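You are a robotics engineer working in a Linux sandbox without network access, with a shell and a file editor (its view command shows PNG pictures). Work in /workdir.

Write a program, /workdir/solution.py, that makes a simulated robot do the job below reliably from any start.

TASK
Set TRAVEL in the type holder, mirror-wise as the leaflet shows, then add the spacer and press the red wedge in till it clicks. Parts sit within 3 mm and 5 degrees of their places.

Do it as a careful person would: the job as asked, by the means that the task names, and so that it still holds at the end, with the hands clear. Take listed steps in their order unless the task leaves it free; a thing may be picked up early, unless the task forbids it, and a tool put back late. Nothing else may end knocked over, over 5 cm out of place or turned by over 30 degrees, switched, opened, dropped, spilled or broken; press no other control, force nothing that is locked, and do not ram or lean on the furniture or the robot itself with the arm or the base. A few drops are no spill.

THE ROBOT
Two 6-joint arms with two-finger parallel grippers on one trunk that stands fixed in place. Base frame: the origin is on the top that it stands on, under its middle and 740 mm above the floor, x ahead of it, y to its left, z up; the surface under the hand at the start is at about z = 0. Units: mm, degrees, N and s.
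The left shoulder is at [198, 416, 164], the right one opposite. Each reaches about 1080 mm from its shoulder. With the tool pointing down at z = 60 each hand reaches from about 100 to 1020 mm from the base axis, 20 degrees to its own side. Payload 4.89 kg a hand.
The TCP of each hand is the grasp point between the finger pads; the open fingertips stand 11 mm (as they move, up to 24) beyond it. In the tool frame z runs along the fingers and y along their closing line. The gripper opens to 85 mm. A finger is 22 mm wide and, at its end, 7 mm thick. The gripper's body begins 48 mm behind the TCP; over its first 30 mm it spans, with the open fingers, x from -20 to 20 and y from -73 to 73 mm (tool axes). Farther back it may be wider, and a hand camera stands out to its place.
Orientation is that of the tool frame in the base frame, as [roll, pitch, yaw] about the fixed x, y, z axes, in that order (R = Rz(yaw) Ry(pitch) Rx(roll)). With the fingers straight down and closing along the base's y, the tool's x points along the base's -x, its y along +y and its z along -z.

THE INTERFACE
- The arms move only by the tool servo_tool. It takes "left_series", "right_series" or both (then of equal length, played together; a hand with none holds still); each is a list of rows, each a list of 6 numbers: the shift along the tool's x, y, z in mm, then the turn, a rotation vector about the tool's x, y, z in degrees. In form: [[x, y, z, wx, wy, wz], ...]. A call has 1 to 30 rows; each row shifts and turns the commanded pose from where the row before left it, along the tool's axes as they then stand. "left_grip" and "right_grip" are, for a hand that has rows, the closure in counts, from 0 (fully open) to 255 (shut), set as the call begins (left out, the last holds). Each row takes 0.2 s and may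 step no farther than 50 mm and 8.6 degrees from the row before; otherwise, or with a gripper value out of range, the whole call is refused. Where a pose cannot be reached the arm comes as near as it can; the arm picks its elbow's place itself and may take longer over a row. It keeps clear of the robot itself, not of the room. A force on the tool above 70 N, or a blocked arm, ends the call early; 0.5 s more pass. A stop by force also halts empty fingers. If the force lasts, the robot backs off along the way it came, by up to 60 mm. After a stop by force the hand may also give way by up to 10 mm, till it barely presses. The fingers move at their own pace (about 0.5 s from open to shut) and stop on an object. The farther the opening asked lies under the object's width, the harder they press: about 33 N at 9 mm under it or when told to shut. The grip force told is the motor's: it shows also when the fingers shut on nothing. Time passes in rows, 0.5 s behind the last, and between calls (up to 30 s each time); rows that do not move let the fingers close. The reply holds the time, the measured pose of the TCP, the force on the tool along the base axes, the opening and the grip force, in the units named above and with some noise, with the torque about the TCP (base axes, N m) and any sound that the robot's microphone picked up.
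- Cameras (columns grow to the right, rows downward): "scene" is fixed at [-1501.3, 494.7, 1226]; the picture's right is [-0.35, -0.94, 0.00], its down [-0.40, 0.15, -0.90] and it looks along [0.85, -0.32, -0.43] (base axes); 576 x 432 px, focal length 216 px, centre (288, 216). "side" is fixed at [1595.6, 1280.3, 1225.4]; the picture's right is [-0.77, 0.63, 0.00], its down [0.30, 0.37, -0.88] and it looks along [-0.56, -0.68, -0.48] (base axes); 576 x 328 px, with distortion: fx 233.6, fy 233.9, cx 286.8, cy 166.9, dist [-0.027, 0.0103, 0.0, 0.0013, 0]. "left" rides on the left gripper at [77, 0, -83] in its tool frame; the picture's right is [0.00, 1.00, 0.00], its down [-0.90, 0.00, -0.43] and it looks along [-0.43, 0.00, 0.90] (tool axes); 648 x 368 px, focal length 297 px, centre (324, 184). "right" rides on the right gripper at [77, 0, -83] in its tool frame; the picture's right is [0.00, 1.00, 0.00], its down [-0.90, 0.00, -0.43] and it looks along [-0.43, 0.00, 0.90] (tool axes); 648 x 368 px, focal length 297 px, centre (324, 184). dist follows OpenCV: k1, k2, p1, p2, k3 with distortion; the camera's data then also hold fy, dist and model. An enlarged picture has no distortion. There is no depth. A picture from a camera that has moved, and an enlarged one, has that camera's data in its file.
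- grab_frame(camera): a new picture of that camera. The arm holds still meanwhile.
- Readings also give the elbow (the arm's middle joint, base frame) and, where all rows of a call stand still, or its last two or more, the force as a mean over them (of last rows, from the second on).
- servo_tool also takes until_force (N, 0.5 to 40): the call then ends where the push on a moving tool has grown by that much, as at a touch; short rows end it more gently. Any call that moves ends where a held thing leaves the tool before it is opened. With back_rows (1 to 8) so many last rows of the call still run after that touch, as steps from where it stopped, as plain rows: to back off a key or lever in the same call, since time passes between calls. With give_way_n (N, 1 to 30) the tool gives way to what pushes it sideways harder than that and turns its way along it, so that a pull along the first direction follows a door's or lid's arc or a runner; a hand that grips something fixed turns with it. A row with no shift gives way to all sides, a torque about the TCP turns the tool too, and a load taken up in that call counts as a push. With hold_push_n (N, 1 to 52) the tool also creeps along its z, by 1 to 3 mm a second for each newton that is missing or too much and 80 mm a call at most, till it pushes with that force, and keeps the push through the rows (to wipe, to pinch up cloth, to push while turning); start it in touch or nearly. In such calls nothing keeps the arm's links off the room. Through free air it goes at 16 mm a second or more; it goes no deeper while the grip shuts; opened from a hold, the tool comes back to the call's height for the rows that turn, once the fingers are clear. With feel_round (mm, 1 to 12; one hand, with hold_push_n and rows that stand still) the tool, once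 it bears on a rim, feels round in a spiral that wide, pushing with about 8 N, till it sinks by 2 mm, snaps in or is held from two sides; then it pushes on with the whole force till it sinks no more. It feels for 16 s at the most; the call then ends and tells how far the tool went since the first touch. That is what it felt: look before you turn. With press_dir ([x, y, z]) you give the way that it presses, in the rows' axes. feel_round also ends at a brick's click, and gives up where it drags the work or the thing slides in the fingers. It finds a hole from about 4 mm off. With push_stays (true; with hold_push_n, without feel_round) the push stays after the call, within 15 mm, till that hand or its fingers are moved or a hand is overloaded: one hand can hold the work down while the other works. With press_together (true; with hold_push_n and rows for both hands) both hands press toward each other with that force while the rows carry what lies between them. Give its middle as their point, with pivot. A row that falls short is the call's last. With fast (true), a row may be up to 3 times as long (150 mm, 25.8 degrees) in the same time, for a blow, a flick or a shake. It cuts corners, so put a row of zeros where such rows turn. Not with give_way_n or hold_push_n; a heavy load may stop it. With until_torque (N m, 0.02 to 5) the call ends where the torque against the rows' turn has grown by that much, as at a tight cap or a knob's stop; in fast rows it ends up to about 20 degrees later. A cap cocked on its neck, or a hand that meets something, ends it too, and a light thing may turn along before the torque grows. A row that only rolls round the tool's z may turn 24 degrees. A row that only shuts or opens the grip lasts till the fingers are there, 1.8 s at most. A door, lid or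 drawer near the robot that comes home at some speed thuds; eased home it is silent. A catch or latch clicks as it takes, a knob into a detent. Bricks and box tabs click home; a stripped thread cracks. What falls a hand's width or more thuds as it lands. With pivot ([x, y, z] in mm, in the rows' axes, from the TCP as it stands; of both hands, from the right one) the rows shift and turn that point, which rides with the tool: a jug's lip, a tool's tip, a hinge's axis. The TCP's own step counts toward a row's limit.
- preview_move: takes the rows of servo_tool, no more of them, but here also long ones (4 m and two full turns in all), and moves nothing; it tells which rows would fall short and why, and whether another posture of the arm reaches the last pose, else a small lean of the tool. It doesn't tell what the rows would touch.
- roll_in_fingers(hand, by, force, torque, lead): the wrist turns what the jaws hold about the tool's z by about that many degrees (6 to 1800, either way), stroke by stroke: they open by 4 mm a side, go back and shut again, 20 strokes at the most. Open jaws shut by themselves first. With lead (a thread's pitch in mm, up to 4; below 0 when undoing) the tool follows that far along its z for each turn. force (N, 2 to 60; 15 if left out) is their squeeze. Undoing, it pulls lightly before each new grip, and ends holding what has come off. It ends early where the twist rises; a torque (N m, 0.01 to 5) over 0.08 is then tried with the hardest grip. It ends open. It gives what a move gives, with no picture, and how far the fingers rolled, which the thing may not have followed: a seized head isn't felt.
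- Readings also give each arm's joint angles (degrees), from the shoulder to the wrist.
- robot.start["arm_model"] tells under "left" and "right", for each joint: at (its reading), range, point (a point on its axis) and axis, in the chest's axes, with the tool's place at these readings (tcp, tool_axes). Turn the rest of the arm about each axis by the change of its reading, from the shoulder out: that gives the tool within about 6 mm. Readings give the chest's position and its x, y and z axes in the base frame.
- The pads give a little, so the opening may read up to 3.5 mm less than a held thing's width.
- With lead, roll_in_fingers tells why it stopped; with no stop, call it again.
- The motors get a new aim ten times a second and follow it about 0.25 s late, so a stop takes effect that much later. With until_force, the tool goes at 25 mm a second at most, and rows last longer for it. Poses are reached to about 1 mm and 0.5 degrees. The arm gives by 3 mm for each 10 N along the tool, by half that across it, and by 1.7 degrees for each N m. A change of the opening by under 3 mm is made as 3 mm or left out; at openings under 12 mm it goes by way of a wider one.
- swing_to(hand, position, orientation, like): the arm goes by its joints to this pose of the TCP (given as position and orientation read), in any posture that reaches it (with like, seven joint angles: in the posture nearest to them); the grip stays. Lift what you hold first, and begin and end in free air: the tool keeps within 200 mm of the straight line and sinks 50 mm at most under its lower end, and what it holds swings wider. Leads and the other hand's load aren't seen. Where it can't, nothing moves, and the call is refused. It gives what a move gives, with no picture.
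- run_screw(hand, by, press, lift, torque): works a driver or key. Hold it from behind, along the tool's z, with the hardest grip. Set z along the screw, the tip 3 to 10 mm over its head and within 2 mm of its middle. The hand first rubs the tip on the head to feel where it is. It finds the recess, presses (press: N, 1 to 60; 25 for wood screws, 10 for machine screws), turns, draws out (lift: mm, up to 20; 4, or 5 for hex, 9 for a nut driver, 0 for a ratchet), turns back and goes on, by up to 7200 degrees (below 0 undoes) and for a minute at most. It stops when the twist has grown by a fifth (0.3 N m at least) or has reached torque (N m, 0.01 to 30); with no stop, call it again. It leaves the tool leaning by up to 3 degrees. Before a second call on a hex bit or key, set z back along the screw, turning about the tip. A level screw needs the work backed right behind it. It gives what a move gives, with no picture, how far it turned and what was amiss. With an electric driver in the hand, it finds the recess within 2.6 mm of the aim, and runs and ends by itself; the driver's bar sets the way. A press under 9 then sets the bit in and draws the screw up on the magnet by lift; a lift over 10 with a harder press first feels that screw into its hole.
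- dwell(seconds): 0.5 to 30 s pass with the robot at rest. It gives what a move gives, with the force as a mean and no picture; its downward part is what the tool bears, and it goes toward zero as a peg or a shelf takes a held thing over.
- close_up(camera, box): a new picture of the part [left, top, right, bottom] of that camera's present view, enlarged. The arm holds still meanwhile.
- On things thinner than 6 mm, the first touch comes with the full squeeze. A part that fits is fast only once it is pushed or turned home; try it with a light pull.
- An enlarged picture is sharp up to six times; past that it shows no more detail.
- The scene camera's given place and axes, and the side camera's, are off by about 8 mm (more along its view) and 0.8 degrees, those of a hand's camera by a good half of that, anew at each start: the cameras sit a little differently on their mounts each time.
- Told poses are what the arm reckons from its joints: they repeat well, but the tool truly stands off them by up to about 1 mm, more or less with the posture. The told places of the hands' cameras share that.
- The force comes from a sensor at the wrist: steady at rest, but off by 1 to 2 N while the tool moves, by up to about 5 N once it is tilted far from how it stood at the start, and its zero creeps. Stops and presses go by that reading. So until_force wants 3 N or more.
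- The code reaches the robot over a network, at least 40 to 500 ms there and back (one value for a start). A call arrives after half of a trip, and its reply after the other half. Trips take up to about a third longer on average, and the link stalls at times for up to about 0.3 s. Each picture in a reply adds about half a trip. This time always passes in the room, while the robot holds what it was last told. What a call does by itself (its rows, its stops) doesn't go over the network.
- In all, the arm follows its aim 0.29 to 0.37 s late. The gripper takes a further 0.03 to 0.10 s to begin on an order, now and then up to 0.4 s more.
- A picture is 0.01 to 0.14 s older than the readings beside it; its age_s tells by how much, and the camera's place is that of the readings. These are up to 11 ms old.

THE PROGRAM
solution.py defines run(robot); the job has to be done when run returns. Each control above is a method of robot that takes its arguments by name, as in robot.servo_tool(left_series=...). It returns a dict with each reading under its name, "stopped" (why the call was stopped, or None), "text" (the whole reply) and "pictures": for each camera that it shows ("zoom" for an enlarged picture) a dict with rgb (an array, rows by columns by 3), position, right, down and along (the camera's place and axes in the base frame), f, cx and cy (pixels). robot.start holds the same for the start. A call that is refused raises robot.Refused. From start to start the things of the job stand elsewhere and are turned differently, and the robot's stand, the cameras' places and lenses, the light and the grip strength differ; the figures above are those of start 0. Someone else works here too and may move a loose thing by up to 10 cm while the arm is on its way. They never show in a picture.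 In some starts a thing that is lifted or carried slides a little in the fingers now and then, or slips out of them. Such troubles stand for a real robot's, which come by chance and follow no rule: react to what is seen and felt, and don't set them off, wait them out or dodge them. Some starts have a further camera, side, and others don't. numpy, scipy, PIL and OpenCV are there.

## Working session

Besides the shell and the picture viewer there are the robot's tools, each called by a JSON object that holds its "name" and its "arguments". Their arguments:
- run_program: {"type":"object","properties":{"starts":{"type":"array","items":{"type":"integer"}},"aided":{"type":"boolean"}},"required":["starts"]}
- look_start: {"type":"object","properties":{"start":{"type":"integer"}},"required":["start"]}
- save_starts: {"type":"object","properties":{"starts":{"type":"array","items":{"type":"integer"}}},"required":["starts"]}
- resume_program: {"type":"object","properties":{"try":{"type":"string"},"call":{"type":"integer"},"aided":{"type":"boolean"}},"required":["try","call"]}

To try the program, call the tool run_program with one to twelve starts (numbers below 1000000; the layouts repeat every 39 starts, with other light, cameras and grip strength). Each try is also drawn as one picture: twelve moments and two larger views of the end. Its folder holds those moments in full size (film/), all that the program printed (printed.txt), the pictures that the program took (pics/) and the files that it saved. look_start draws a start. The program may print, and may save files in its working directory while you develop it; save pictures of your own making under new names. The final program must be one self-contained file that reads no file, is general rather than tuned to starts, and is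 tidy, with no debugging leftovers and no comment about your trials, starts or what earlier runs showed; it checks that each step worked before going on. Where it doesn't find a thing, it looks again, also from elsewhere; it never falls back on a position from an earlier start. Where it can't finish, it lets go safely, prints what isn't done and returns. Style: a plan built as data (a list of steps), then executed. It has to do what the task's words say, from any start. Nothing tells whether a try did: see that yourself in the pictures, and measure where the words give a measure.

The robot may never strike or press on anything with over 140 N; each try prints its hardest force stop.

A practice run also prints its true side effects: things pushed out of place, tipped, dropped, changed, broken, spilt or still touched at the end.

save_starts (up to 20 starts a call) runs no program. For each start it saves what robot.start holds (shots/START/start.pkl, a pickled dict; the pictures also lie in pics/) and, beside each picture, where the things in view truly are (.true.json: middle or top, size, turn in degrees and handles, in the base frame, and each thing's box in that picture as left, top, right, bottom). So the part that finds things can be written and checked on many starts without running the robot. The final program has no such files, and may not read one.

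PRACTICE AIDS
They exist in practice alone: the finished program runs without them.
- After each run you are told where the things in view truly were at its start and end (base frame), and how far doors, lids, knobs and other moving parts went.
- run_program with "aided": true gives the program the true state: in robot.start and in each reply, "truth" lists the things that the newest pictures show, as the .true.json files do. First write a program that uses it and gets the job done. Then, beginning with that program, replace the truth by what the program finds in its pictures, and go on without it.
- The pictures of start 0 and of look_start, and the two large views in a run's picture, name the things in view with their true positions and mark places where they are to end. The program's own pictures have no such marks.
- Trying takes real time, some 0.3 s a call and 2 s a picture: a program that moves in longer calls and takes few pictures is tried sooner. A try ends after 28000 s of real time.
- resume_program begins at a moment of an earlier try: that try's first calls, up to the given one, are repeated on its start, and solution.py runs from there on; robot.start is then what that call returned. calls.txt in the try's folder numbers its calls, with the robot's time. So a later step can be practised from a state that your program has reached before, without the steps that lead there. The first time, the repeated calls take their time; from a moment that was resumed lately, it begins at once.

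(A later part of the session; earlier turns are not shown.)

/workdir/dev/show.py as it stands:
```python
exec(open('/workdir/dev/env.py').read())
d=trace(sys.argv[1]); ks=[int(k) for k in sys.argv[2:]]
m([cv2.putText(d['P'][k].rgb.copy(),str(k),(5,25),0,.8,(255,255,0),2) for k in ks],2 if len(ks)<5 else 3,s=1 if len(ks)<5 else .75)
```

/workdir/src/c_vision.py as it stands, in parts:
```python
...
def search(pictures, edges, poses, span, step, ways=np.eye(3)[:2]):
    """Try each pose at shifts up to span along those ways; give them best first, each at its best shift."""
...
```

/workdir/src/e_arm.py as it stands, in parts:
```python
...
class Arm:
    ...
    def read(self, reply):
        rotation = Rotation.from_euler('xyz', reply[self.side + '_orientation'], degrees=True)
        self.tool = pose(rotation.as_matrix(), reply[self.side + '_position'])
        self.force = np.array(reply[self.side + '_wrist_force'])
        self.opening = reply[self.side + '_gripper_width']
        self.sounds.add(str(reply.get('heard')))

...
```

{"name": "run_program", "arguments": {"starts": [117,119,120,121,122,123,125,126,49,128,129,131], "aided": true}}

```text
start 117: the program ran to its end; ended at 501 s after 255 calls; force stops 0; side effects: none; picture: runs/038_start117/film.png
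truly, at the start (base frame, mm): brass letter t type middle [277.0, 689.0, 17.0], turned -72.0 degrees; brass letter r type middle [356.0, 582.0, 17.0], turned 108.0 degrees; brass letter a type middle [359.0, 715.0, 17.0], turned 108.0 degrees; brass letter v type middle [289.0, 649.0, 17.0], turned -72.0 degrees; brass letter e type middle [371.0, 675.0, 17.0], turned -72.0 degrees; brass letter l type middle [318.0, 702.0, 17.0], turned 18.0 degrees; steel spacer middle [364.0, 285.0, 10.0], turned -24.0 degrees; wooden thumb middle [285.0, -39.0, 44.0], turned -90.0 degrees; passport cover middle [410.0, 85.0, 5.0], turned -94.0 degrees; medium wooden finger middle [285.0, -89.0, 50.0], turned -90.0 degrees; foil order slip middle [535.0, 80.0, 0.0], turned -96.0 degrees; wooden palm middle [420.0, -163.0, 57.0], turned -90.0 degrees; short wooden finger middle [285.0, -135.0, 42.0], turned -90.0 degrees; long wooden finger middle [285.0, -181.0, 56.0], turned -90.0 degrees; finger block middle [285.0, -135.0, 10.0], turned -90.0 degrees; palm block middle [420.0, -168.0, 15.0], turned -90.0 degrees
truly, at the end (base frame, mm): brass letter t type middle [320.0, 340.0, 38.0], turned -90.0 degrees; brass letter r type middle [320.0, 356.0, 38.0], turned -90.0 degrees; brass letter a type middle [320.0, 372.0, 38.0], turned -90.0 degrees; brass letter v type middle [320.0, 388.0, 38.0], turned -90.0 degrees; brass letter e type middle [320.0, 404.0, 38.0], turned -90.0 degrees; brass letter l type middle [320.0, 418.0, 38.0], turned -90.0 degrees; steel spacer middle [320.0, 431.0, 36.0], turned 90.0 degrees; red locking wedge middle [320.0, 446.0, 37.0], turned -90.0 degrees; brass letter y type middle [315.0, 569.0, 17.0], turned -72.0 degrees; brass letter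 w type middle [302.0, 609.0, 17.0], turned 108.0 degrees; brass letter k type middle [397.0, 595.0, 17.0], turned 18.0 degrees; brass letter p type middle [343.0, 622.0, 17.0], turned -72.0 degrees; brass letter f type middle [384.0, 635.0, 17.0], turned -72.0 degrees; type case middle [337.0, 642.0, 6.0], turned -72.0 degrees; brass letter n type middle [330.0, 662.0, 17.0], turned -72.0 degrees; foil stamp leaflet middle [580.0, 458.0, 133.0], turned -93.0 degrees
TRAVEL is set and the wedge has clicked in.
78 pics 507s cpu 20 rss 244

start 119: the program ran to its end; ended at 511 s after 265 calls; force stops 0; side effects: none; picture: runs/038_start119/film.png
truly, at the start (base frame, mm): brass letter t type middle [263.0, 558.0, 17.0], turned -84.0 degrees; brass letter r type middle [319.0, 437.0, 17.0], turned 96.0 degrees; brass letter a type middle [348.0, 567.0, 17.0], turned 96.0 degrees; brass letter v type middle [267.0, 516.0, 17.0], turned -84.0 degrees; brass letter e type middle [353.0, 525.0, 17.0], turned -84.0 degrees; brass letter l type middle [305.0, 562.0, 17.0], turned 6.0 degrees; passport cover middle [410.0, -15.0, 5.0], turned -94.0 degrees; foil order slip middle [535.0, -20.0, 0.0], turned -96.0 degrees; wooden palm middle [420.0, -263.0, 57.0], turned -90.0 degrees; foil stamp leaflet middle [527.0, 393.0, 133.0], turned -89.0 degrees; palm block middle [420.0, -268.0, 15.0], turned -90.0 degrees; finger block middle [285.0, -235.0, 10.0], turned -90.0 degrees
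truly, at the end (base frame, mm): brass letter t type middle [320.0, 240.0, 38.0], turned -90.0 degrees; brass letter r type middle [320.0, 256.0, 38.0], turned -90.0 degrees; brass letter a type middle [320.0, 272.0, 38.0], turned -90.0 degrees; brass letter v type middle [320.0, 288.0, 38.0], turned -90.0 degrees; brass letter e type middle [320.0, 304.0, 38.0], turned -90.0 degrees; brass letter l type middle [320.0, 318.0, 38.0], turned -90.0 degrees; steel spacer middle [320.0, 331.0, 36.0], turned 90.0 degrees; red locking wedge middle [320.0, 346.0, 37.0], turned -90.0 degrees; brass letter y type middle [276.0, 432.0, 17.0], turned -84.0 degrees; brass letter k type middle [362.0, 442.0, 17.0], turned 6.0 degrees; brass letter w type middle [272.0, 474.0, 17.0], turned 96.0 degrees; brass letter p type middle [315.0, 479.0, 17.0], turned -84.0 degrees; foil stamp leaflet middle [527.0, 393.0, 133.0], turned -89.0 degrees; brass letter f type middle [357.0, 483.0, 17.0], turned -84.0 degrees; type case middle [312.0, 500.0, 6.0], turned -84.0 degrees; brass letter n type middle [310.0, 520.0, 17.0], turned -84.0 degrees
TRAVEL is set and the wedge has clicked in.
87 pics 516s cpu 23 rss 248

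start 120: the program ran to its end; ended at 1424 s after 463 calls; force stops 0; side effects: none; picture: runs/038_start120/film.png
truly, at the start (base frame, mm): brass letter t type middle [293.0, 618.0, 17.0], turned -79.0 degrees; brass letter r type middle [359.0, 503.0, 17.0], turned 101.0 degrees; brass letter a type middle [378.0, 635.0, 17.0], turned 101.0 degrees; brass letter v type middle [301.0, 577.0, 17.0], turned -79.0 degrees; brass letter e type middle [386.0, 593.0, 17.0], turned -79.0 degrees; brass letter l type middle [336.0, 626.0, 17.0], turned 11.0 degrees; passport cover middle [410.0, 35.0, 5.0], turned -94.0 degrees; foil order slip middle [535.0, 30.0, 0.0], turned -96.0 degrees; wooden palm middle [420.0, -213.0, 57.0], turned -90.0 degrees; palm block middle [420.0, -218.0, 15.0], turned -90.0 degrees; foil stamp leaflet middle [609.0, 339.0, 133.0], turned -92.0 degrees; finger block middle [285.0, -185.0, 10.0], turned -90.0 degrees
truly, at the end (base frame, mm): brass letter t type middle [320.0, 290.0, 38.0], turned -90.0 degrees; brass letter r type middle [320.0, 306.0, 38.0], turned -90.0 degrees; brass letter a type middle [320.0, 322.0, 38.0], turned -90.0 degrees; brass letter v type middle [320.0, 338.0, 38.0], turned -90.0 degrees; brass letter e type middle [320.0, 354.0, 38.0], turned -90.0 degrees; brass letter l type middle [320.0, 368.0, 38.0], turned -90.0 degrees; steel spacer middle [320.0, 381.0, 36.0], turned -90.0 degrees; red locking wedge middle [141.0, 346.0, 9.0], turned 16.0 degrees; brass letter y type middle [317.0, 495.0, 17.0], turned -79.0 degrees; brass letter w type middle [309.0, 536.0, 17.0], turned 101.0 degrees; type case middle [347.0, 565.0, 6.0], turned -79.0 degrees; passport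 cover middle [410.0, 35.0, 5.0], turned -94.0 degrees; foil stamp leaflet middle [609.0, 339.0, 133.0], turned -92.0 degrees
set the wedge: stopped in row 5 (right hand): the held thing left the tool; the commanded pose is now the measured one
set the wedge: stopped in row 3 (right hand): the held thing left the tool; the commanded pose is now the measured one
set the wedge: stopped in row 6 (left hand): the held thing left the tool; the commanded pose is now the measured one
set the wedge: stopped in row 21 (left hand): the held thing left the tool; the commanded pose is now the measured one
set the wedge: the arm cannot get there
set the wedge: the arm cannot get there
set the wedge: the arm cannot get there
set the wedge: the arm cannot get there
set the wedge: the arm cannot get there
set the wedge: the arm fell short of its aim
set the wedge: the arm cannot get there
set the wedge: the arm cannot get there
set the wedge: no grip will take it to its place
set the wedge: the arm cannot get there
set the wedge: the arm cannot get there
set the wedge: the arm cannot get there
set the wedge: the arm cannot get there
set the wedge: the arm cannot get there
set the wedge: the arm fell short of its aim
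recover: the arm fell short of its aim
recover: the arm fell short of its aim
recover: the arm fell short of its aim
recover: the arm fell short of its aim
let go: the arm fell short of its aim
set the wedge: the arm cannot get there
Not done: set the wedge; press the wedge in till it clicks; check the locked holder
142 pics 1814s cpu 845 rss 301

start 121: the program ran to its end; ended at 646 s after 319 calls; force stops 0; side effects: none; picture: runs/038_start121/film.png
truly, at the start (base frame, mm): brass letter t type middle [368.0, 606.0, 17.0], turned -94.0 degrees; brass letter r type middle [403.0, 477.0, 17.0], turned 86.0 degrees; brass letter a type middle [454.0, 600.0, 17.0], turned 86.0 degrees; brass letter v type middle [366.0, 564.0, 17.0], turned -94.0 degrees; brass letter e type middle [452.0, 558.0, 17.0], turned -94.0 degrees; brass letter l type middle [411.0, 603.0, 17.0], turned -4.0 degrees; steel spacer middle [277.0, 369.0, 10.0], turned 116.0 degrees; red locking wedge middle [343.0, 149.0, 4.0], turned 116.0 degrees; passport cover middle [410.0, -15.0, 5.0], turned -94.0 degrees; foil stamp leaflet middle [614.0, 294.0, 133.0], turned -89.0 degrees; foil order slip middle [535.0, -20.0, 0.0], turned -96.0 degrees; wooden thumb middle [285.0, -139.0, 44.0], turned -90.0 degrees; medium wooden finger middle [285.0, -189.0, 50.0], turned -90.0 degrees
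truly, at the end (base frame, mm): brass letter t type middle [320.0, 240.0, 38.0], turned -90.0 degrees; brass letter r type middle [320.0, 256.0, 38.0], turned -90.0 degrees; brass letter a type middle [320.0, 272.0, 38.0], turned -90.0 degrees; brass letter v type middle [320.0, 288.0, 38.0], turned -90.0 degrees; brass letter e type middle [320.0, 304.0, 38.0], turned -90.0 degrees; brass letter l type middle [320.0, 318.0, 38.0], turned -90.0 degrees; steel spacer middle [320.0, 331.0, 36.0], turned 90.0 degrees; red locking wedge middle [320.0, 346.0, 37.0], turned -90.0 degrees; brass letter y type middle [360.0, 480.0, 17.0], turned -94.0 degrees; brass letter k type middle [446.0, 474.0, 17.0], turned -4.0 degrees; brass letter w type middle [363.0, 522.0, 17.0], turned 86.0 degrees; brass letter p type middle [406.0, 519.0, 17.0], turned -94.0 degrees; foil stamp leaflet middle [614.0, 294.0, 133.0], turned -89.0 degrees; brass letter f type middle [449.0, 516.0, 17.0], turned -94.0 degrees; type case middle [407.0, 540.0, 6.0], turned -94.0 degrees; brass letter n type middle [409.0, 561.0, 17.0], turned -94.0 degrees
set the spacer: the fingers are 5.9 mm apart: the part is not squarely between them
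set the wedge: the fingers are 0.9 mm apart: the part is not squarely between them
TRAVEL is set and the wedge has clicked in.
110 pics 647s cpu 61 rss 270

start 122: the program ran to its end; ended at 783 s after 345 calls; force stops 0; side effects: none; picture: runs/038_start122/film.png
truly, at the start (base frame, mm): brass letter t type middle [337.0, 424.0, 17.0], turned -105.0 degrees; brass letter r type middle [346.0, 291.0, 17.0], turned 75.0 degrees; brass letter a type middle [420.0, 402.0, 17.0], turned 75.0 degrees; brass letter v type middle [326.0, 383.0, 17.0], turned -105.0 degrees; brass letter e type middle [409.0, 361.0, 17.0], turned -105.0 degrees; brass letter l type middle [379.0, 413.0, 17.0], turned -15.0 degrees; brass letter n type middle [368.0, 372.0, 17.0], turned -105.0 degrees; brass letter p type middle [357.0, 331.0, 17.0], turned -105.0 degrees; type case middle [363.0, 352.0, 6.0], turned -105.0 degrees; brass letter f type middle [399.0, 320.0, 17.0], turned -105.0 degrees; brass letter w type middle [316.0, 343.0, 17.0], turned 75.0 degrees; brass letter k type middle [388.0, 280.0, 17.0], turned -15.0 degrees; brass letter y type middle [305.0, 302.0, 17.0], turned -105.0 degrees; foil stamp leaflet middle [418.0, 36.0, 133.0], turned -134.0 degrees
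truly, at the end (base frame, mm): brass letter t type middle [219.0, 120.0, 38.0], turned -135.0 degrees; brass letter r type middle [230.0, 131.0, 38.0], turned -135.0 degrees; brass letter a type middle [242.0, 143.0, 38.0], turned -135.0 degrees; brass letter v type middle [254.0, 154.0, 38.0], turned -135.0 degrees; brass letter e type middle [264.0, 165.0, 38.0], turned -135.0 degrees; brass letter l type middle [275.0, 175.0, 38.0], turned -135.0 degrees; steel spacer middle [151.0, 69.0, 6.0], turned 15.0 degrees; red locking wedge middle [214.0, 51.0, 4.0], turned 69.0 degrees; passport cover middle [103.0, -124.0, 5.0], turned -139.0 degrees; wooden thumb middle [-74.0, -123.0, 44.0], turned -135.0 degrees; foil stamp leaflet middle [418.0, 36.0, 133.0], turned -134.0 degrees; foil order slip middle [187.0, -216.0, 0.0], turned -141.0 degrees; medium wooden finger middle [-109.0, -158.0, 50.0], turned -135.0 degrees; short wooden finger middle [-141.0, -191.0, 42.0], turned -135.0 degrees; brass letter y type middle [305.0, 302.0, 17.0], turned -105.0 degrees; finger block middle [-141.0, -191.0, 10.0], turned -135.0 degrees
set the R: stopped in row 25 (left hand): the held thing left the tool; the commanded pose is now the measured one
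set the V: stopped in row 6 (left hand): the held thing left the tool; the commanded pose is now the measured one
set the spacer: stopped in row 6 (left hand): the held thing left the tool; the commanded pose is now the measured one
set the spacer: no grip will take it to its place
set the spacer: no grip will take it to its place
set the spacer: no grip will take it to its place
Not done: set the spacer; check the word and the spacer; set the wedge; press the wedge in till it clicks; check the locked holder
139 pics 895s cpu 204 rss 286

start 123: the program ran to its end; ended at 639 s after 299 calls; force stops 0; side effects: none; picture: runs/038_start123/film.png
truly, at the start (base frame, mm): brass letter t type middle [286.0, 651.0, 17.0], turned -88.0 degrees; brass letter r type middle [334.0, 527.0, 17.0], turned 92.0 degrees; brass letter a type middle [372.0, 655.0, 17.0], turned 92.0 degrees; brass letter v type middle [287.0, 609.0, 17.0], turned -88.0 degrees; brass letter e type middle [373.0, 613.0, 17.0], turned -88.0 degrees; brass letter l type middle [329.0, 653.0, 17.0], turned 2.0 degrees; steel spacer middle [271.0, 166.0, 10.0], turned -131.0 degrees; red locking wedge middle [162.0, 325.0, 4.0], turned -76.0 degrees; passport cover middle [410.0, 35.0, 5.0], turned -94.0 degrees; foil order slip middle [535.0, 30.0, 0.0], turned -96.0 degrees; wooden thumb middle [285.0, -89.0, 44.0], turned -90.0 degrees; wooden palm middle [420.0, -213.0, 57.0], turned -90.0 degrees; medium wooden finger middle [285.0, -139.0, 50.0], turned -90.0 degrees; short wooden finger middle [285.0, -185.0, 42.0], turned -90.0 degrees; palm block middle [420.0, -218.0, 15.0], turned -90.0 degrees; long wooden finger middle [285.0, -231.0, 56.0], turned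 -90.0 degrees
truly, at the end (base frame, mm): brass letter t type middle [320.0, 290.0, 38.0], turned -90.0 degrees; brass letter r type middle [320.0, 306.0, 38.0], turned -90.0 degrees; brass letter a type middle [320.0, 322.0, 38.0], turned -90.0 degrees; brass letter v type middle [320.0, 338.0, 38.0], turned -90.0 degrees; brass letter e type middle [320.0, 354.0, 38.0], turned -90.0 degrees; brass letter l type middle [320.0, 368.0, 38.0], turned -90.0 degrees; steel spacer middle [320.0, 381.0, 36.0], turned -90.0 degrees; red locking wedge middle [320.0, 396.0, 37.0], turned -90.0 degrees; brass letter y type middle [291.0, 525.0, 17.0], turned -88.0 degrees; brass letter k type middle [377.0, 529.0, 17.0], turned 2.0 degrees; foil stamp leaflet middle [574.0, 381.0, 133.0], turned -99.0 degrees; brass letter p type middle [332.0, 569.0, 17.0], turned -88.0 degrees; brass letter w type middle [289.0, 567.0, 17.0], turned 92.0 degrees; brass letter f type middle [375.0, 571.0, 17.0], turned -88.0 degrees; type case middle [331.0, 590.0, 6.0], turned -88.0 degrees; brass letter n type middle [330.0, 611.0, 17.0], turned -88.0 degrees
set the L: the fingers are 5.7 mm apart: the part is not squarely between them
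TRAVEL is set and the wedge has clicked in.
100 pics 604s cpu 30 rss 264

start 125: the program ran to its end; ended at 586 s after 299 calls; force stops 0; side effects: none; picture: runs/038_start125/film.png
truly, at the start (base frame, mm): brass letter t type middle [457.0, 347.0, 17.0], turned -153.0 degrees; brass letter r type middle [363.0, 252.0, 17.0], turned 27.0 degrees; brass letter a type middle [495.0, 271.0, 17.0], turned 27.0 degrees; brass letter v type middle [419.0, 329.0, 17.0], turned -153.0 degrees; brass letter e type middle [458.0, 252.0, 17.0], turned -153.0 degrees; brass letter l type middle [476.0, 309.0, 17.0], turned -63.0 degrees; red locking wedge middle [131.0, -4.0, 4.0], turned 95.0 degrees; brass letter w type middle [382.0, 310.0, 17.0], turned 27.0 degrees; brass letter n type middle [438.0, 290.0, 17.0], turned -153.0 degrees; foil stamp leaflet middle [504.0, 13.0, 133.0], turned -133.0 degrees; brass letter y type middle [344.0, 291.0, 17.0], turned -153.0 degrees; brass letter p type middle [401.0, 271.0, 17.0], turned -153.0 degrees; type case middle [420.0, 281.0, 6.0], turned -153.0 degrees; brass letter f type middle [420.0, 233.0, 17.0], turned -153.0 degrees; brass letter k type middle [383.0, 214.0, 17.0], turned -63.0 degrees
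truly, at the end (base frame, mm): brass letter t type middle [219.0, 120.0, 38.0], turned -135.0 degrees; brass letter r type middle [230.0, 131.0, 38.0], turned -135.0 degrees; brass letter a type middle [242.0, 143.0, 38.0], turned -135.0 degrees; brass letter v type middle [253.0, 155.0, 38.0], turned -135.0 degrees; brass letter e type middle [264.0, 165.0, 38.0], turned -135.0 degrees; brass letter l type middle [274.0, 176.0, 38.0], turned -135.0 degrees; steel spacer middle [284.0, 185.0, 36.0], turned 45.0 degrees; red locking wedge middle [294.0, 195.0, 37.0], turned -135.0 degrees; brass letter k type middle [383.0, 214.0, 17.0], turned -63.0 degrees; brass letter y type middle [344.0, 291.0, 17.0], turned -153.0 degrees; brass letter f type middle [420.0, 233.0, 17.0], turned -153.0 degrees; brass letter p type middle [401.0, 271.0, 17.0], turned -153.0 degrees; brass letter w type middle [382.0, 310.0, 17.0], turned 27.0 degrees; type case middle [420.0, 281.0, 6.0], turned -153.0 degrees; brass letter n type middle [439.0, 290.0, 17.0], turned -153.0 degrees; foil stamp leaflet middle [504.0, 13.0, 133.0], turned -133.0 degrees
set the E: stopped in row 6 (left hand): the held thing left the tool; the commanded pose is now the measured one
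TRAVEL is set and the wedge has clicked in.
93 pics 619s cpu 27 rss 235

start 126: the program ran to its end; ended at 791 s after 391 calls; force stops 0; side effects: none; picture: runs/038_start126/film.png
truly, at the start (base frame, mm): brass letter t type middle [271.0, 671.0, 17.0], turned -86.0 degrees; brass letter r type middle [322.0, 549.0, 17.0], turned 94.0 degrees; brass letter a type middle [356.0, 677.0, 17.0], turned 94.0 degrees; brass letter v type middle [273.0, 629.0, 17.0], turned -86.0 degrees; brass letter e type middle [359.0, 635.0, 17.0], turned -86.0 degrees; brass letter l type middle [314.0, 674.0, 17.0], turned 4.0 degrees; steel spacer middle [184.0, 280.0, 10.0], turned 100.0 degrees; red locking wedge middle [287.0, -3.0, 4.0], turned 106.0 degrees; passport cover middle [410.0, 35.0, 5.0], turned -94.0 degrees; foil order slip middle [535.0, 30.0, 0.0], turned -96.0 degrees; wooden thumb middle [285.0, -89.0, 44.0], turned -90.0 degrees; foil stamp leaflet middle [585.0, 372.0, 133.0], turned -92.0 degrees; medium wooden finger middle [285.0, -139.0, 50.0], turned -90.0 degrees; wooden palm middle [420.0, -213.0, 57.0], turned -90.0 degrees; short wooden finger middle [285.0, -185.0, 42.0], turned -90.0 degrees; palm block middle [420.0, -218.0, 15.0], turned -90.0 degrees
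truly, at the end (base frame, mm): brass letter t type middle [320.0, 290.0, 38.0], turned -90.0 degrees; brass letter r type middle [320.0, 306.0, 38.0], turned -90.0 degrees; brass letter a type middle [320.0, 322.0, 38.0], turned -90.0 degrees; brass letter v type middle [320.0, 338.0, 38.0], turned -90.0 degrees; brass letter e type middle [320.0, 354.0, 38.0], turned -90.0 degrees; brass letter l type middle [320.0, 368.0, 38.0], turned -90.0 degrees; steel spacer middle [320.0, 381.0, 36.0], turned -90.0 degrees; red locking wedge middle [320.0, 396.0, 37.0], turned -90.0 degrees; brass letter y type middle [279.0, 546.0, 17.0], turned -86.0 degrees; brass letter k type middle [365.0, 551.0, 17.0], turned 4.0 degrees; foil stamp leaflet middle [585.0, 372.0, 133.0], turned -92.0 degrees; brass letter p type middle [319.0, 590.0, 17.0], turned -86.0 degrees; brass letter w type middle [276.0, 588.0, 17.0], turned 94.0 degrees; brass letter f type middle [362.0, 593.0, 17.0], turned -86.0 degrees; type case middle [318.0, 611.0, 6.0], turned -86.0 degrees; brass letter n type middle [316.0, 632.0, 17.0], turned -86.0 degrees
set the R: stopped in row 6 (left hand): the held thing left the tool; the commanded pose is now the measured one
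set the R: stopped in row 6 (left hand): the held thing left the tool; the commanded pose is now the measured one
set the L: stopped in row 6 (left hand): the held thing left the tool; the commanded pose is now the measured one
set the spacer: it is no longer where it was
TRAVEL is set and the wedge has clicked in.
139 pics 729s cpu 41 rss 280

start 49: the program ran to its end; ended at 531 s after 253 calls; force stops 0; side effects: none; picture: runs/038_start49/film.png
truly, at the start (base frame, mm): brass letter t type middle [373.0, 462.0, 17.0], turned -144.0 degrees; brass letter a type middle [423.0, 392.0, 17.0], turned 36.0 degrees; brass letter v type middle [339.0, 437.0, 17.0], turned -144.0 degrees; brass letter e type middle [389.0, 368.0, 17.0], turned -144.0 degrees; brass letter l type middle [398.0, 427.0, 17.0], turned -54.0 degrees; foil stamp leaflet middle [479.0, 73.0, 133.0], turned -153.0 degrees
truly, at the end (base frame, mm): brass letter t type middle [219.0, 120.0, 38.0], turned -135.0 degrees; brass letter r type middle [230.0, 131.0, 38.0], turned -135.0 degrees; brass letter a type middle [242.0, 143.0, 38.0], turned -135.0 degrees; brass letter v type middle [254.0, 154.0, 38.0], turned -135.0 degrees; brass letter e type middle [264.0, 165.0, 38.0], turned -135.0 degrees; brass letter l type middle [275.0, 175.0, 38.0], turned -135.0 degrees; steel spacer middle [284.0, 185.0, 36.0], turned 45.0 degrees; red locking wedge middle [294.0, 195.0, 37.0], turned -135.0 degrees; brass letter k type middle [321.0, 319.0, 17.0], turned -54.0 degrees; foil stamp leaflet middle [479.0, 73.0, 133.0], turned -153.0 degrees; brass letter f type middle [355.0, 343.0, 17.0], turned -144.0 degrees; brass letter p type middle [330.0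, 378.0, 17.0], turned -144.0 degrees; brass letter y type middle [270.0, 388.0, 17.0], turned -144.0 degrees; type case middle [347.0, 390.0, 6.0], turned -144.0 degrees; brass letter w type middle [305.0, 413.0, 17.0], turned 36.0 degrees; brass letter n type middle [364.0, 403.0, 17.0], turned -144.0 degrees
TRAVEL is set and the wedge has clicked in.
77 pics 555s cpu 20 rss 217

start 128: the program ran to its end; ended at 517 s after 269 calls; force stops 0; side effects: none; picture: runs/038_start128/film.png
truly, at the start (base frame, mm): brass letter t type middle [378.0, 446.0, 17.0], turned -170.0 degrees; brass letter r type middle [262.0, 382.0, 17.0], turned 10.0 degrees; brass letter a type middle [393.0, 361.0, 17.0], turned 10.0 degrees; brass letter v type middle [337.0, 438.0, 17.0], turned -170.0 degrees; brass letter e type middle [352.0, 354.0, 17.0], turned -170.0 degrees; brass letter l type middle [386.0, 403.0, 17.0], turned -80.0 degrees; red locking wedge middle [265.0, 88.0, 4.0], turned 116.0 degrees; foil stamp leaflet middle [495.0, 55.0, 133.0], turned -150.0 degrees
truly, at the end (base frame, mm): brass letter t type middle [219.0, 120.0, 38.0], turned -135.0 degrees; brass letter r type middle [230.0, 131.0, 38.0], turned -135.0 degrees; brass letter a type middle [242.0, 143.0, 38.0], turned -135.0 degrees; brass letter v type middle [253.0, 155.0, 38.0], turned -135.0 degrees; brass letter e type middle [264.0, 165.0, 38.0], turned -135.0 degrees; brass letter l type middle [274.0, 176.0, 38.0], turned -135.0 degrees; steel spacer middle [284.0, 185.0, 36.0], turned 45.0 degrees; red locking wedge middle [294.0, 195.0, 37.0], turned -135.0 degrees; brass letter k type middle [269.0, 339.0, 17.0], turned -80.0 degrees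; brass letter f type middle [311.0, 346.0, 17.0], turned -170.0 degrees; foil stamp leaflet middle [495.0, 55.0, 133.0], turned -150.0 degrees; brass letter p type middle [303.0, 389.0, 17.0], turned -170.0 degrees; type case middle [324.0, 392.0, 6.0], turned -170.0 degrees; brass letter n type middle [345.0, 396.0, 17.0], turned -170.0 degrees; brass letter y type middle [254.0, 424.0, 17.0], turned -170.0 degrees; brass letter w type middle [296.0, 431.0, 17.0], turned 10.0 degrees
TRAVEL is set and the wedge has clicked in.
79 pics 553s cpu 21 rss 208

start 129: the program ran to its end; ended at 479 s after 251 calls; force stops 0; side effects: none; picture: runs/038_start129/film.png
truly, at the start (base frame, mm): brass letter t type middle [394.0, 402.0, 17.0], turned -164.0 degrees; brass letter r type middle [284.0, 326.0, 17.0], turned 16.0 degrees; brass letter a type middle [417.0, 319.0, 17.0], turned 16.0 degrees; brass letter v type middle [353.0, 391.0, 17.0], turned -164.0 degrees; brass letter e type middle [377.0, 308.0, 17.0], turned -164.0 degrees; brass letter l type middle [405.0, 361.0, 17.0], turned -74.0 degrees; red locking wedge middle [100.0, 40.0, 4.0], turned 57.0 degrees; brass letter w type middle [313.0, 379.0, 17.0], turned 16.0 degrees; brass letter n type middle [365.0, 349.0, 17.0], turned -164.0 degrees; brass letter y type middle [272.0, 368.0, 17.0], turned -164.0 degrees; brass letter p type middle [324.0, 338.0, 17.0], turned -164.0 degrees; type case middle [345.0, 343.0, 6.0], turned -164.0 degrees; brass letter f type middle [336.0, 296.0, 17.0], turned -164.0 degrees; foil stamp leaflet middle [477.0, 18.0, 133.0], turned -139.0 degrees; brass letter k type middle [296.0, 285.0, 17.0], turned -74.0 degrees
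truly, at the end (base frame, mm): brass letter t type middle [219.0, 120.0, 38.0], turned -135.0 degrees; brass letter r type middle [230.0, 131.0, 38.0], turned -135.0 degrees; brass letter a type middle [242.0, 143.0, 38.0], turned -135.0 degrees; brass letter v type middle [254.0, 154.0, 38.0], turned -135.0 degrees; brass letter e type middle [264.0, 165.0, 38.0], turned -135.0 degrees; brass letter l type middle [275.0, 175.0, 38.0], turned -135.0 degrees; steel spacer middle [284.0, 185.0, 36.0], turned -135.0 degrees; red locking wedge middle [294.0, 195.0, 37.0], turned -135.0 degrees; brass letter k type middle [296.0, 285.0, 17.0], turned -74.0 degrees; brass letter f type middle [336.0, 296.0, 17.0], turned -164.0 degrees; brass letter p type middle [324.0, 338.0, 17.0], turned -164.0 degrees; brass letter y type middle [272.0, 368.0, 17.0], turned -164.0 degrees; type case middle [345.0, 343.0, 6.0], turned -164.0 degrees; brass letter n type middle [365.0, 349.0, 17.0], turned -164.0 degrees; foil stamp leaflet middle [477.0, 18.0, 133.0], turned -139.0 degrees; brass letter w type middle [313.0, 379.0, 17.0], turned 16.0 degrees
TRAVEL is set and the wedge has clicked in.
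74 pics 512s cpu 19 rss 212

start 131: the program ran to its end; ended at 509 s after 262 calls; force stops 0; side effects: none; picture: runs/038_start131/film.png
truly, at the start (base frame, mm): brass letter t type middle [312.0, 404.0, 17.0], turned -105.0 degrees; brass letter r type middle [322.0, 271.0, 17.0], turned 75.0 degrees; brass letter a type middle [396.0, 382.0, 17.0], turned 75.0 degrees; brass letter e type middle [385.0, 341.0, 17.0], turned -105.0 degrees; brass letter l type middle [354.0, 393.0, 17.0], turned -15.0 degrees; steel spacer middle [143.0, 21.0, 10.0], turned 25.0 degrees; red locking wedge middle [65.0, 138.0, 4.0], turned 83.0 degrees; foil stamp leaflet middle [473.0, 48.0, 133.0], turned -151.0 degrees
truly, at the end (base frame, mm): brass letter t type middle [219.0, 120.0, 38.0], turned -135.0 degrees; brass letter r type middle [230.0, 131.0, 38.0], turned -135.0 degrees; brass letter a type middle [242.0, 143.0, 38.0], turned -135.0 degrees; brass letter v type middle [254.0, 154.0, 38.0], turned -135.0 degrees; brass letter e type middle [264.0, 165.0, 38.0], turned -135.0 degrees; brass letter l type middle [275.0, 176.0, 38.0], turned -135.0 degrees; steel spacer middle [284.0, 185.0, 36.0], turned -135.0 degrees; red locking wedge middle [294.0, 195.0, 37.0], turned -135.0 degrees; brass letter y type middle [281.0, 282.0, 17.0], turned -105.0 degrees; brass letter k type middle [364.0, 260.0, 17.0], turned -15.0 degrees; brass letter w type middle [291.0, 322.0, 17.0], turned 75.0 degrees; brass letter p type middle [333.0, 311.0, 17.0], turned -105.0 degrees; brass letter f type middle [374.0, 300.0, 17.0], turned -105.0 degrees; foil stamp leaflet middle [473.0, 48.0, 133.0], turned -151.0 degrees; type case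 middle [338.0, 332.0, 6.0], turned -105.0 degrees; brass letter n type middle [343.0, 352.0, 17.0], turned -105.0 degrees
TRAVEL is set and the wedge has clicked in.
73 pics 545s cpu 20 rss 212
```

```bash
cd /workdir; grep -n "TROUBLE\|next_move\|lose \|hints" runs/038_start120/log.txt | sed -n '12,50p' | cut -c1-220; echo;  grep -n "TROUBLE\|next_move\|lose \|confirms.*spacer" runs/038_start122/log.txt | tail -22 | cut -c1-220
```

```text
519: 424.8    next_move  -> [right,[308.5 204.    1.7][ -0.  -77.1  42.8],G([18.5  0.  35.9][180.  -53.5 180. ] w17 c76),[190.  340.   -0.1][  0.   0. -60.]]
531: 435.7 TROUBLE set the wedge stopped in row 5 (right hand): the held thing left the tool; the commanded pose is now the measured one
534: 435.7 lose wedge [263.6 214.1  79.3] [308.29 204.05   1.7 ]
561: 446.3    hints pic77 wedge -> [[0.58,[300.42 195.15   3.97]]]
579: 484.3    next_move  -> [right,[313.6 200.8   8.1][ 90.   0. -77.],G([-1.6 21.1 17.8][90. 77.  0.] w13 c161),[416.8 248.2   8.4][90.  0. 13.]]
605: 525.8    next_move  -> [right,[417.2 247.8   8.5][90.   0.   7.5],G([-18.7  18.7  11. ][90.  0. 45.] w22 c54),[199.  200.    6.6][-0. 90.  0.]]
623: 555.7 TROUBLE set the wedge stopped in row 3 (right hand): the held thing left the tool; the commanded pose is now the measured one
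626: 555.7 lose wedge [209.9 218.3  41.2] [417.12 248.4    8.57]
637: 566.0    hints pic94 wedge -> [[0.81,[208.68 176.11   6.52]]]
654: 584.5    next_move  -> [left,[201.5 184.1   6.8][48.8 90.   0. ],G([-18.9   0.   29.9][180.  45. 180.] w17 c45),[190.  340.   -0.1][  0.   0. 120.]]
667: 601.7 TROUBLE set the wedge stopped in row 6 (left hand): the held thing left the tool; the commanded pose is now the measured one
670: 601.7 lose wedge [221.  160.9  75. ] [201.52 184.     6.86]
680: 608.2    hints pic106 wedge -> [[0.98,[213.28 166.75   6.55]]]
698: 626.1    next_move  -> [left,[202.8 171.3   6.4][24.8 90.   0. ],G([-18.9   0.   29.9][180.  45. 180.] w17 c45),[190.  340.   -0.1][  0.   0. 120.]]
710: 638.8 TROUBLE set the wedge stopped in row 21 (left hand): the held thing left the tool; the commanded pose is now the measured one
713: 638.8 lose wedge [207.  291.   78.1] [202.38 170.86   6.37]
741: 649.8    hints pic120 wedge -> [[0.85,[142.87 345.66   8.4 ]]]
757: 702.0    next_move  -> [right,[138.9 356.5   7.2][90.   0.  14.9],G([10.9 18.8 11. ][-90.   0. 150.] w22 c30),[430.  251.    8.4][90.  0.  0.]]
763: 731.4 TROUBLE set the wedge the arm cannot get there
769: 772.1    next_move  -> [right,[138.9 356.5   7.2][90.   0.  14.9],G([10.9 18.8 11. ][ 90.   0. -30.] w22 c30),[430.  251.    8.4][90.  0.  0.]]
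775: 793.6 TROUBLE set the wedge the arm cannot get there
781: 837.1    next_move  -> [right,[138.9 356.5   7.2][90.   0.  14.9],G([ 2.7 22.7 11. ][-90.   0. 150.] w22 c39),[180.5 345.5   8.4][90.  0. 60.]]
790: 865.5 TROUBLE set the wedge the arm cannot get there
796: 912.5    next_move  -> [right,[138.9 356.5   7.2][90.   0.  14.9],G([ 2.7 22.7 11. ][ 90.   0. -30.] w22 c39),[430.  251.    8.4][90.  0.  0.]]
805: 939.9 TROUBLE set the wedge the arm cannot get there
811: 991.6    next_move  -> [right,[138.9 356.5   7.2][90.   0.  14.9],G([17. 17. 11.][-90.   0. 135.] w22 c45),[430.  251.    8.4][90.  0.  0.]]
817:1013.5 TROUBLE set the wedge the arm cannot get there
823:1071.7    next_move  -> [right,[138.9 356.5   7.2][90.   0.  14.9],G([21.2 18.6 11. ][-90.   0. 150.] w22 c48),[430.  251.    8.4][90.  0.  0.]]
832:1089.9 TROUBLE set the wedge the arm fell short of its aim
838:1150.3    next_move  -> [right,[138.8 355.9   7.3][90.  -0.  15.3],G([21.2 18.6 11. ][ 90.   0. -30.] w22 c48),[430.  251.    8.4][90.  0.  0.]]
844:1171.8 TROUBLE set the wedge the arm cannot get there
850:1236.9    next_move  -> [right,[138.8 355.9   7.3][90.  -0.  15.3],G([ 8.5 21.2 11. ][-90.   0. 135.] w22 c54),[430.  251.    8.4][90.  0.  0.]]
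858:1263.5 TROUBLE set the wedge the arm cannot get there
864:1327.2    next_move  -> None
865:1327.2 lose wedge [138.76 355.95   7.29]
866:1327.2 TROUBLE set the wedge no grip will take it to its place
878:1347.6    hints pic131 wedge -> [[0.95,[141.76 345.14   8.44]]]
894:1390.0    next_move  -> [right,[138.6 355.8   8.3][90.   0.  15.5],G([10.9 18.8 11. ][-90.   0. 150.] w22 c30),[430.  251.    8.4][90.  0.  0.]]
898:1409.5 TROUBLE set the wedge the arm cannot get there

420: 454.1    next_move  -> [left,[ 80.  120.    0.5][0. 0. 0.],G([-3.8  0.  37.2][180.   0. 180.] w17 c0),None]
449: 484.4    next_move  -> [left,[408.5 361.9   5.5][   0.     0.  -104.8],G([-4.2  0.  37.2][180.   0. 180.] w17 c0),None]
477: 508.1    next_move  -> [left,[377.8 413.5   5.5][  0.    0.  -14.9],G([-4.5  0.  37.2][180.   0. 180.] w17 c0),None]
505: 538.4    next_move  -> [left,[109.4 216.8   0.7][   0.    0. -139.],G([ 0.   5.5 30.4][180. -15. -90.] w12 c15),[110.  170.    0.5][  0.   0. 120.]]
509: 542.9      confirms pic96 spacer Fit([109.  216.4   0.6][   0.     0.  -138.8] 0.98 44)  True 
525: 564.0      confirms pic98 spacer Fit([110.9 169.7   0.3][  0.    0.  120.3] 0.83 30)  True 
529: 564.1    next_move  -> [left,[110.  170.    0.5][  0.   0. 120.],G([-5.5  0.  37.2][180.   0. 180.] w17 c0),None]
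535: 572.5      confirms pic99 spacer Fit([110.7 169.1   0.4][  0.    0.  120.6] 1.00 75)  True 
541: 578.0 TROUBLE set the spacer stopped in row 6 (left hand): the held thing left the tool; the commanded pose is now the measured one
544: 578.0 lose spacer [113.5 164.4  87.6] [110.74 169.11   0.35]
584: 614.4      confirms pic104 spacer Fit([141.3  67.3   6.2][-16.3  90.    0. ] 0.84 116)  True 
586: 678.8    next_move  -> None
587: 678.8 lose spacer [160.5   72.86   6.22]
588: 678.8 TROUBLE set the spacer no grip will take it to its place
622: 737.3      confirms pic119 spacer Fit([160.6  72.9   6.2][163.7  90.    0. ] 0.85 120)  True 
624: 782.1    next_move  -> None
625: 782.1 lose spacer [160.64  72.93   6.2 ]
626: 782.1 TROUBLE set the spacer no grip will take it to its place
658: 834.0      confirms pic132 spacer Fit([141.5  67.3   6.3][-16.4  90.    0. ] 0.85 122)  True 
660: 879.8    next_move  -> None
661: 879.8 lose spacer [160.67  72.97   6.27]
662: 879.8 TROUBLE set the spacer no grip will take it to its place
```

View /workdir/runs/038_start122/film.png

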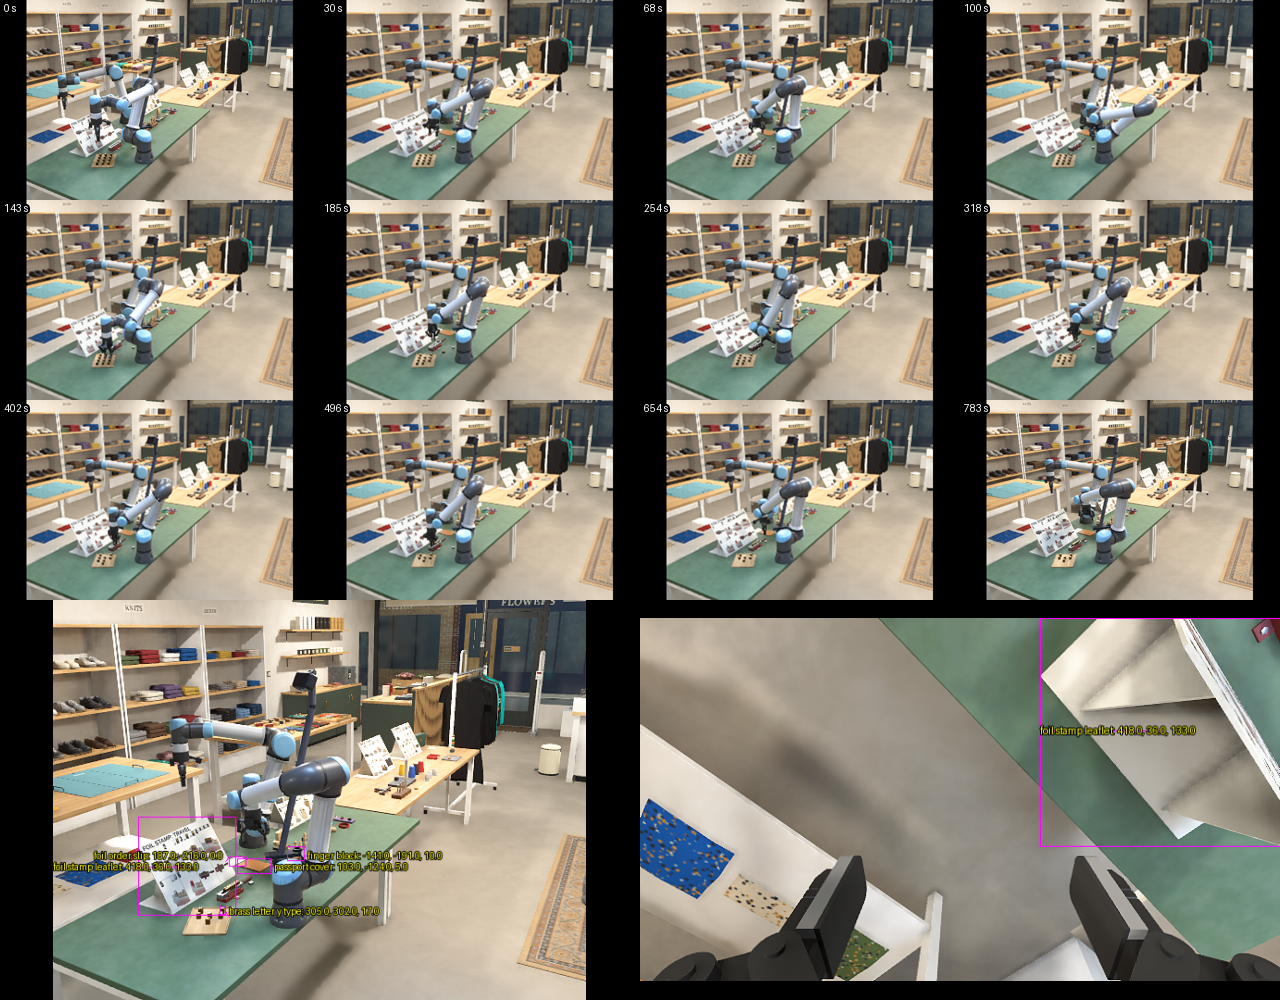

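```bash
cd /workdir; python dev/show.py 038_start122 104 106 108 110
```

```text
(no output)
```

View /tmp/m0.png

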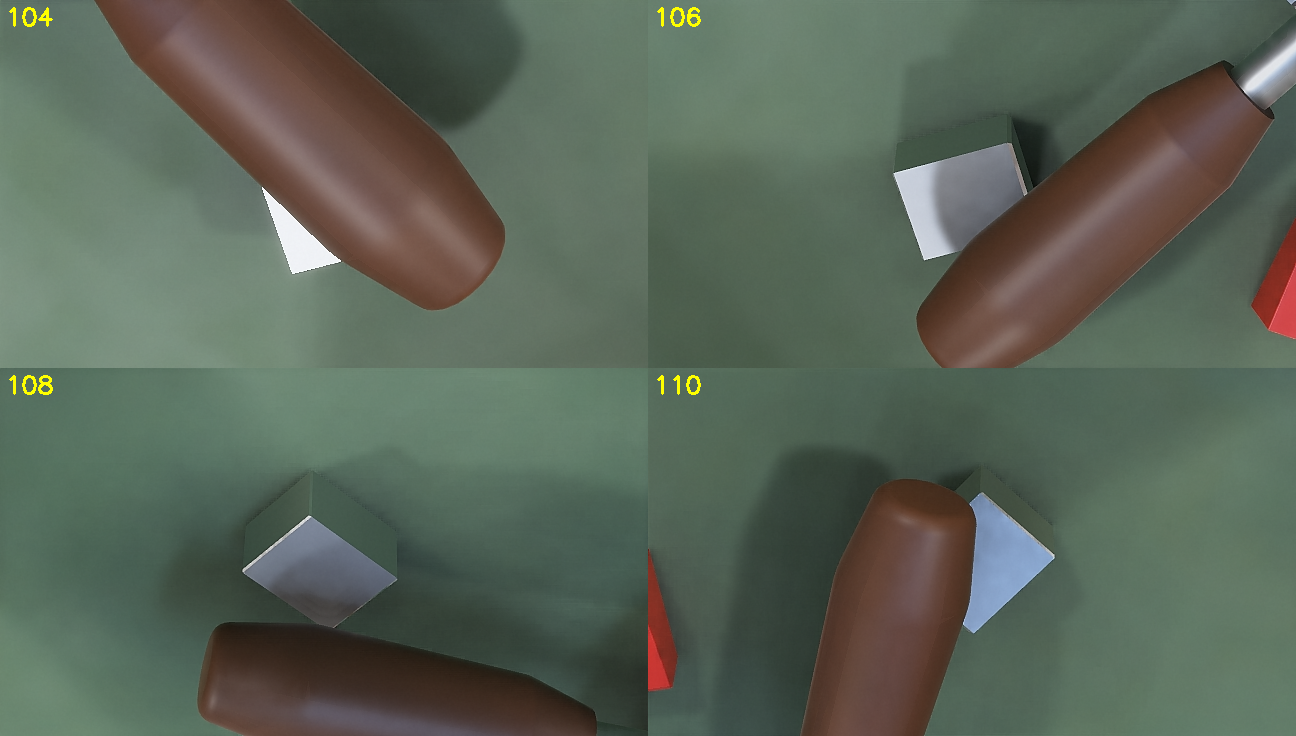

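```bash
cd /workdir; python - <<'E'
import glob,re,numpy as np
num=lambda s:[float(x) for x in re.findall(r'-?\d+\.?\d*',s)]
out=[]
for f in sorted(glob.glob('runs/03[0-9]_*/log.txt')):
    L=open(f).read().split('\n')
    for i,l in enumerate(L):
        if 'TROUBLE' in l and 'left the tool' in l:
            row=int(re.search(r'row (\d+)',l).group(1))
            lo=next((x for x in L[i:i+6] if ' lose ' in x),None)
            if not lo: continue
            name=lo.split()[2]; p=num(lo.split(name,1)[1])[:3]
            prev=L[i-1]; n=int(prev.split()[3])
            nm=next((x for x in L[i:i+400] if 'next_move' in x),None)
            if not nm or 'None' in nm.split('->')[1][:7]: continue
            q=num(nm.split('->')[1])[:3]
            out.append((f.split('/')[1],name,row,n,p,q,np.hypot(p[0]-q[0],p[1]-q[1])))
for o in sorted(out,key=lambda o:o[4][2]): print('%-14s %-6s row %2d/%2d'%o[:4],np.round(o[4]),np.round(o[5]),'%.0f'%o[6])
print(len(out),len(glob.glob('runs/03[0-9]_*/log.txt')))
E
```

```text
038_start120   wedge  row  3/ 3 [210. 218.  41.] [202. 184.   7.] 35
033_start3     spacer row  3/ 3 [430. 241.  44.] [431. 256.   6.] 15
030_start8     T      row  3/ 3 [269.  26.  45.] [256.  10.  -0.] 20
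030_start9     wedge  row  3/ 3 [189. 321.  58.] [184. 305.  22.] 17
038_start120   wedge  row  6/ 6 [221. 161.  75.] [203. 171.   6.] 21
037_start65    wedge  row  6/ 6 [145. 281.  76.] [160. 272.   9.] 18
033_start3     spacer row  7/16 [ 55. 162.  77.] [ 57. 147.   6.] 15
037_start115   L      row 13/27 [121. 230.  77.] [168. 395.   8.] 172
037_start65    wedge  row  6/ 6 [147. 282.  77.] [146. 271.   2.] 11
037_start65    wedge  row  6/ 6 [145. 281.  77.] [ 93. 300.   9.] 55
035_start40    wedge  row  6/ 6 [154. 172.  77.] [ 99. 220.   7.] 73
038_start120   wedge  row 21/27 [207. 291.  78.] [139. 356.   7.] 94
037_start101   V      row  6/ 6 [380. 300.  79.] [399. 268.   9.] 37
038_start120   wedge  row  5/21 [264. 214.  79.] [314. 201.   8.] 52
036_start40    L      row  6/ 6 [392. 312.  82.] [387. 324.  12.] 13
034_start4     A      row  6/ 6 [414. 488.  84.] [415. 483.  14.] 5
037_start65    L      row  6/ 6 [257. 642.  86.] [242. 648.  12.] 16
030_start8     spacer row  6/ 6 [254.  10.  86.] [262.  33.   6.] 24
037_start115   E      row  6/ 6 [294. 646.  87.] [296. 646.   5.] 2
037_start101   wedge  row  6/ 6 [373. 215.  87.] [294. 209.  22.] 79
037_start46    spacer row  6/ 6 [210. 237.  88.] [211. 257.   8.] 20
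033_start0     wedge  row  6/ 6 [208. 270.  88.] [212. 267.  -0.] 5
035_start62    spacer row  6/ 6 [374. 301.  88.] [384. 296.   0.] 11
035_start62    R      row  6/ 6 [384. 492.  88.] [326. 512.   8.] 62
030_start14    wedge  row  6/ 6 [159. 251.  88.] [ 27. 155.  22.] 163
031_start20    T      row  6/ 6 [436. 374.  89.] [434. 371.   4.] 4
035_start62    spacer row  6/30 [368. 313.  89.] [378. 305.   1.] 12
037_start115   L      row 12/30 [303. 341.  90.] [389. 317.  23.] 89
038_start125   E      row  6/ 6 [462. 254.  91.] [458. 253.   5.] 4
034_start8     L      row  6/ 6 [473. 314.  91.] [474. 309.   5.] 4
038_start126   R      row  6/ 6 [328. 538.  91.] [329. 540.   5.] 3
030_start16    spacer row 14/30 [238. 362.  92.] [232. 362.   0.] 6
030_start8     T      row  6/ 6 [460. 349.  92.] [463. 352.  12.] 4
038_start126   R      row  6/ 6 [321. 544.  92.] [329. 541.   5.] 8
030_start9     V      row  6/ 6 [273. 633.  92.] [283. 622.   5.] 14
036_start40    V      row  6/ 6 [347. 403.  92.] [350. 402.   5.] 3
038_start122   V      row  6/ 6 [327. 388.  92.] [334. 390.   5.] 8
033_start1     R      row  6/ 6 [362. 302.  93.] [363. 305.   5.] 3
037_start101   A      row  6/ 6 [218. 668.  93.] [228. 659.   5.] 14
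038_start126   L      row  6/ 6 [309. 675.  93.] [319. 682.   5.] 13
037_start101   A      row  6/ 6 [223. 675.  93.] [218. 667.   5.] 10
031_start22    V      row 14/22 [310. 321.  96.] [323. 310.  -0.] 17
036_start40    L      row 12/26 [370. 307.  96.] [393. 321.   9.] 26
038_start122   R      row 25/30 [268. 166.  97.] [189. 271.   9.] 131
035_start48    A      row  8/18 [356. 389.  98.] [427. 446.   0.] 91
037_start65    spacer row  4/18 [220. 219. 109.] [206. 187.   0.] 35
036_start40    L      row 12/30 [334. 254. 110.] [430. 216.  23.] 103
035_start40    wedge  row 25/30 [233. 206. 110.] [283. 276.  22.] 86
036_start40    L      row 21/23 [ 70. 174. 110.] [-14. 218.   8.] 95
033_start0     wedge  row 22/30 [297. 254. 110.] [387. 140.   7.] 145
037_start65    wedge  row  5/23 [156. 252. 145.] [138. 289.  22.] 41
034_start8     spacer row  4/ 4 [112. 153. 150.] [268. 169.  26.] 156
037_start65    wedge  row  4/22 [170. 285. 150.] [164. 291.   3.] 9
037_start101   E      row 23/30 [368. 466. 151.] [353. 491.   8.] 29
037_start101   V      row 30/30 [358. 423. 155.] [313. 294.   9.] 136
033_start3     spacer row  5/10 [351. 360. 189.] [380. 350.  20.] 30
033_start3     spacer row 26/30 [235. 207. 219.] [ 2. 90.  6.] 261
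037_start65    L      row  6/30 [236. 646. 236.] [205. 611.  12.] 47
037_start115   R      row 12/30 [278. 297. 321.] [264. -95.   8.] 392
035_start62    wedge  row 17/30 [353. 283. 374.] [29. 99.  7.] 373
60 74
```

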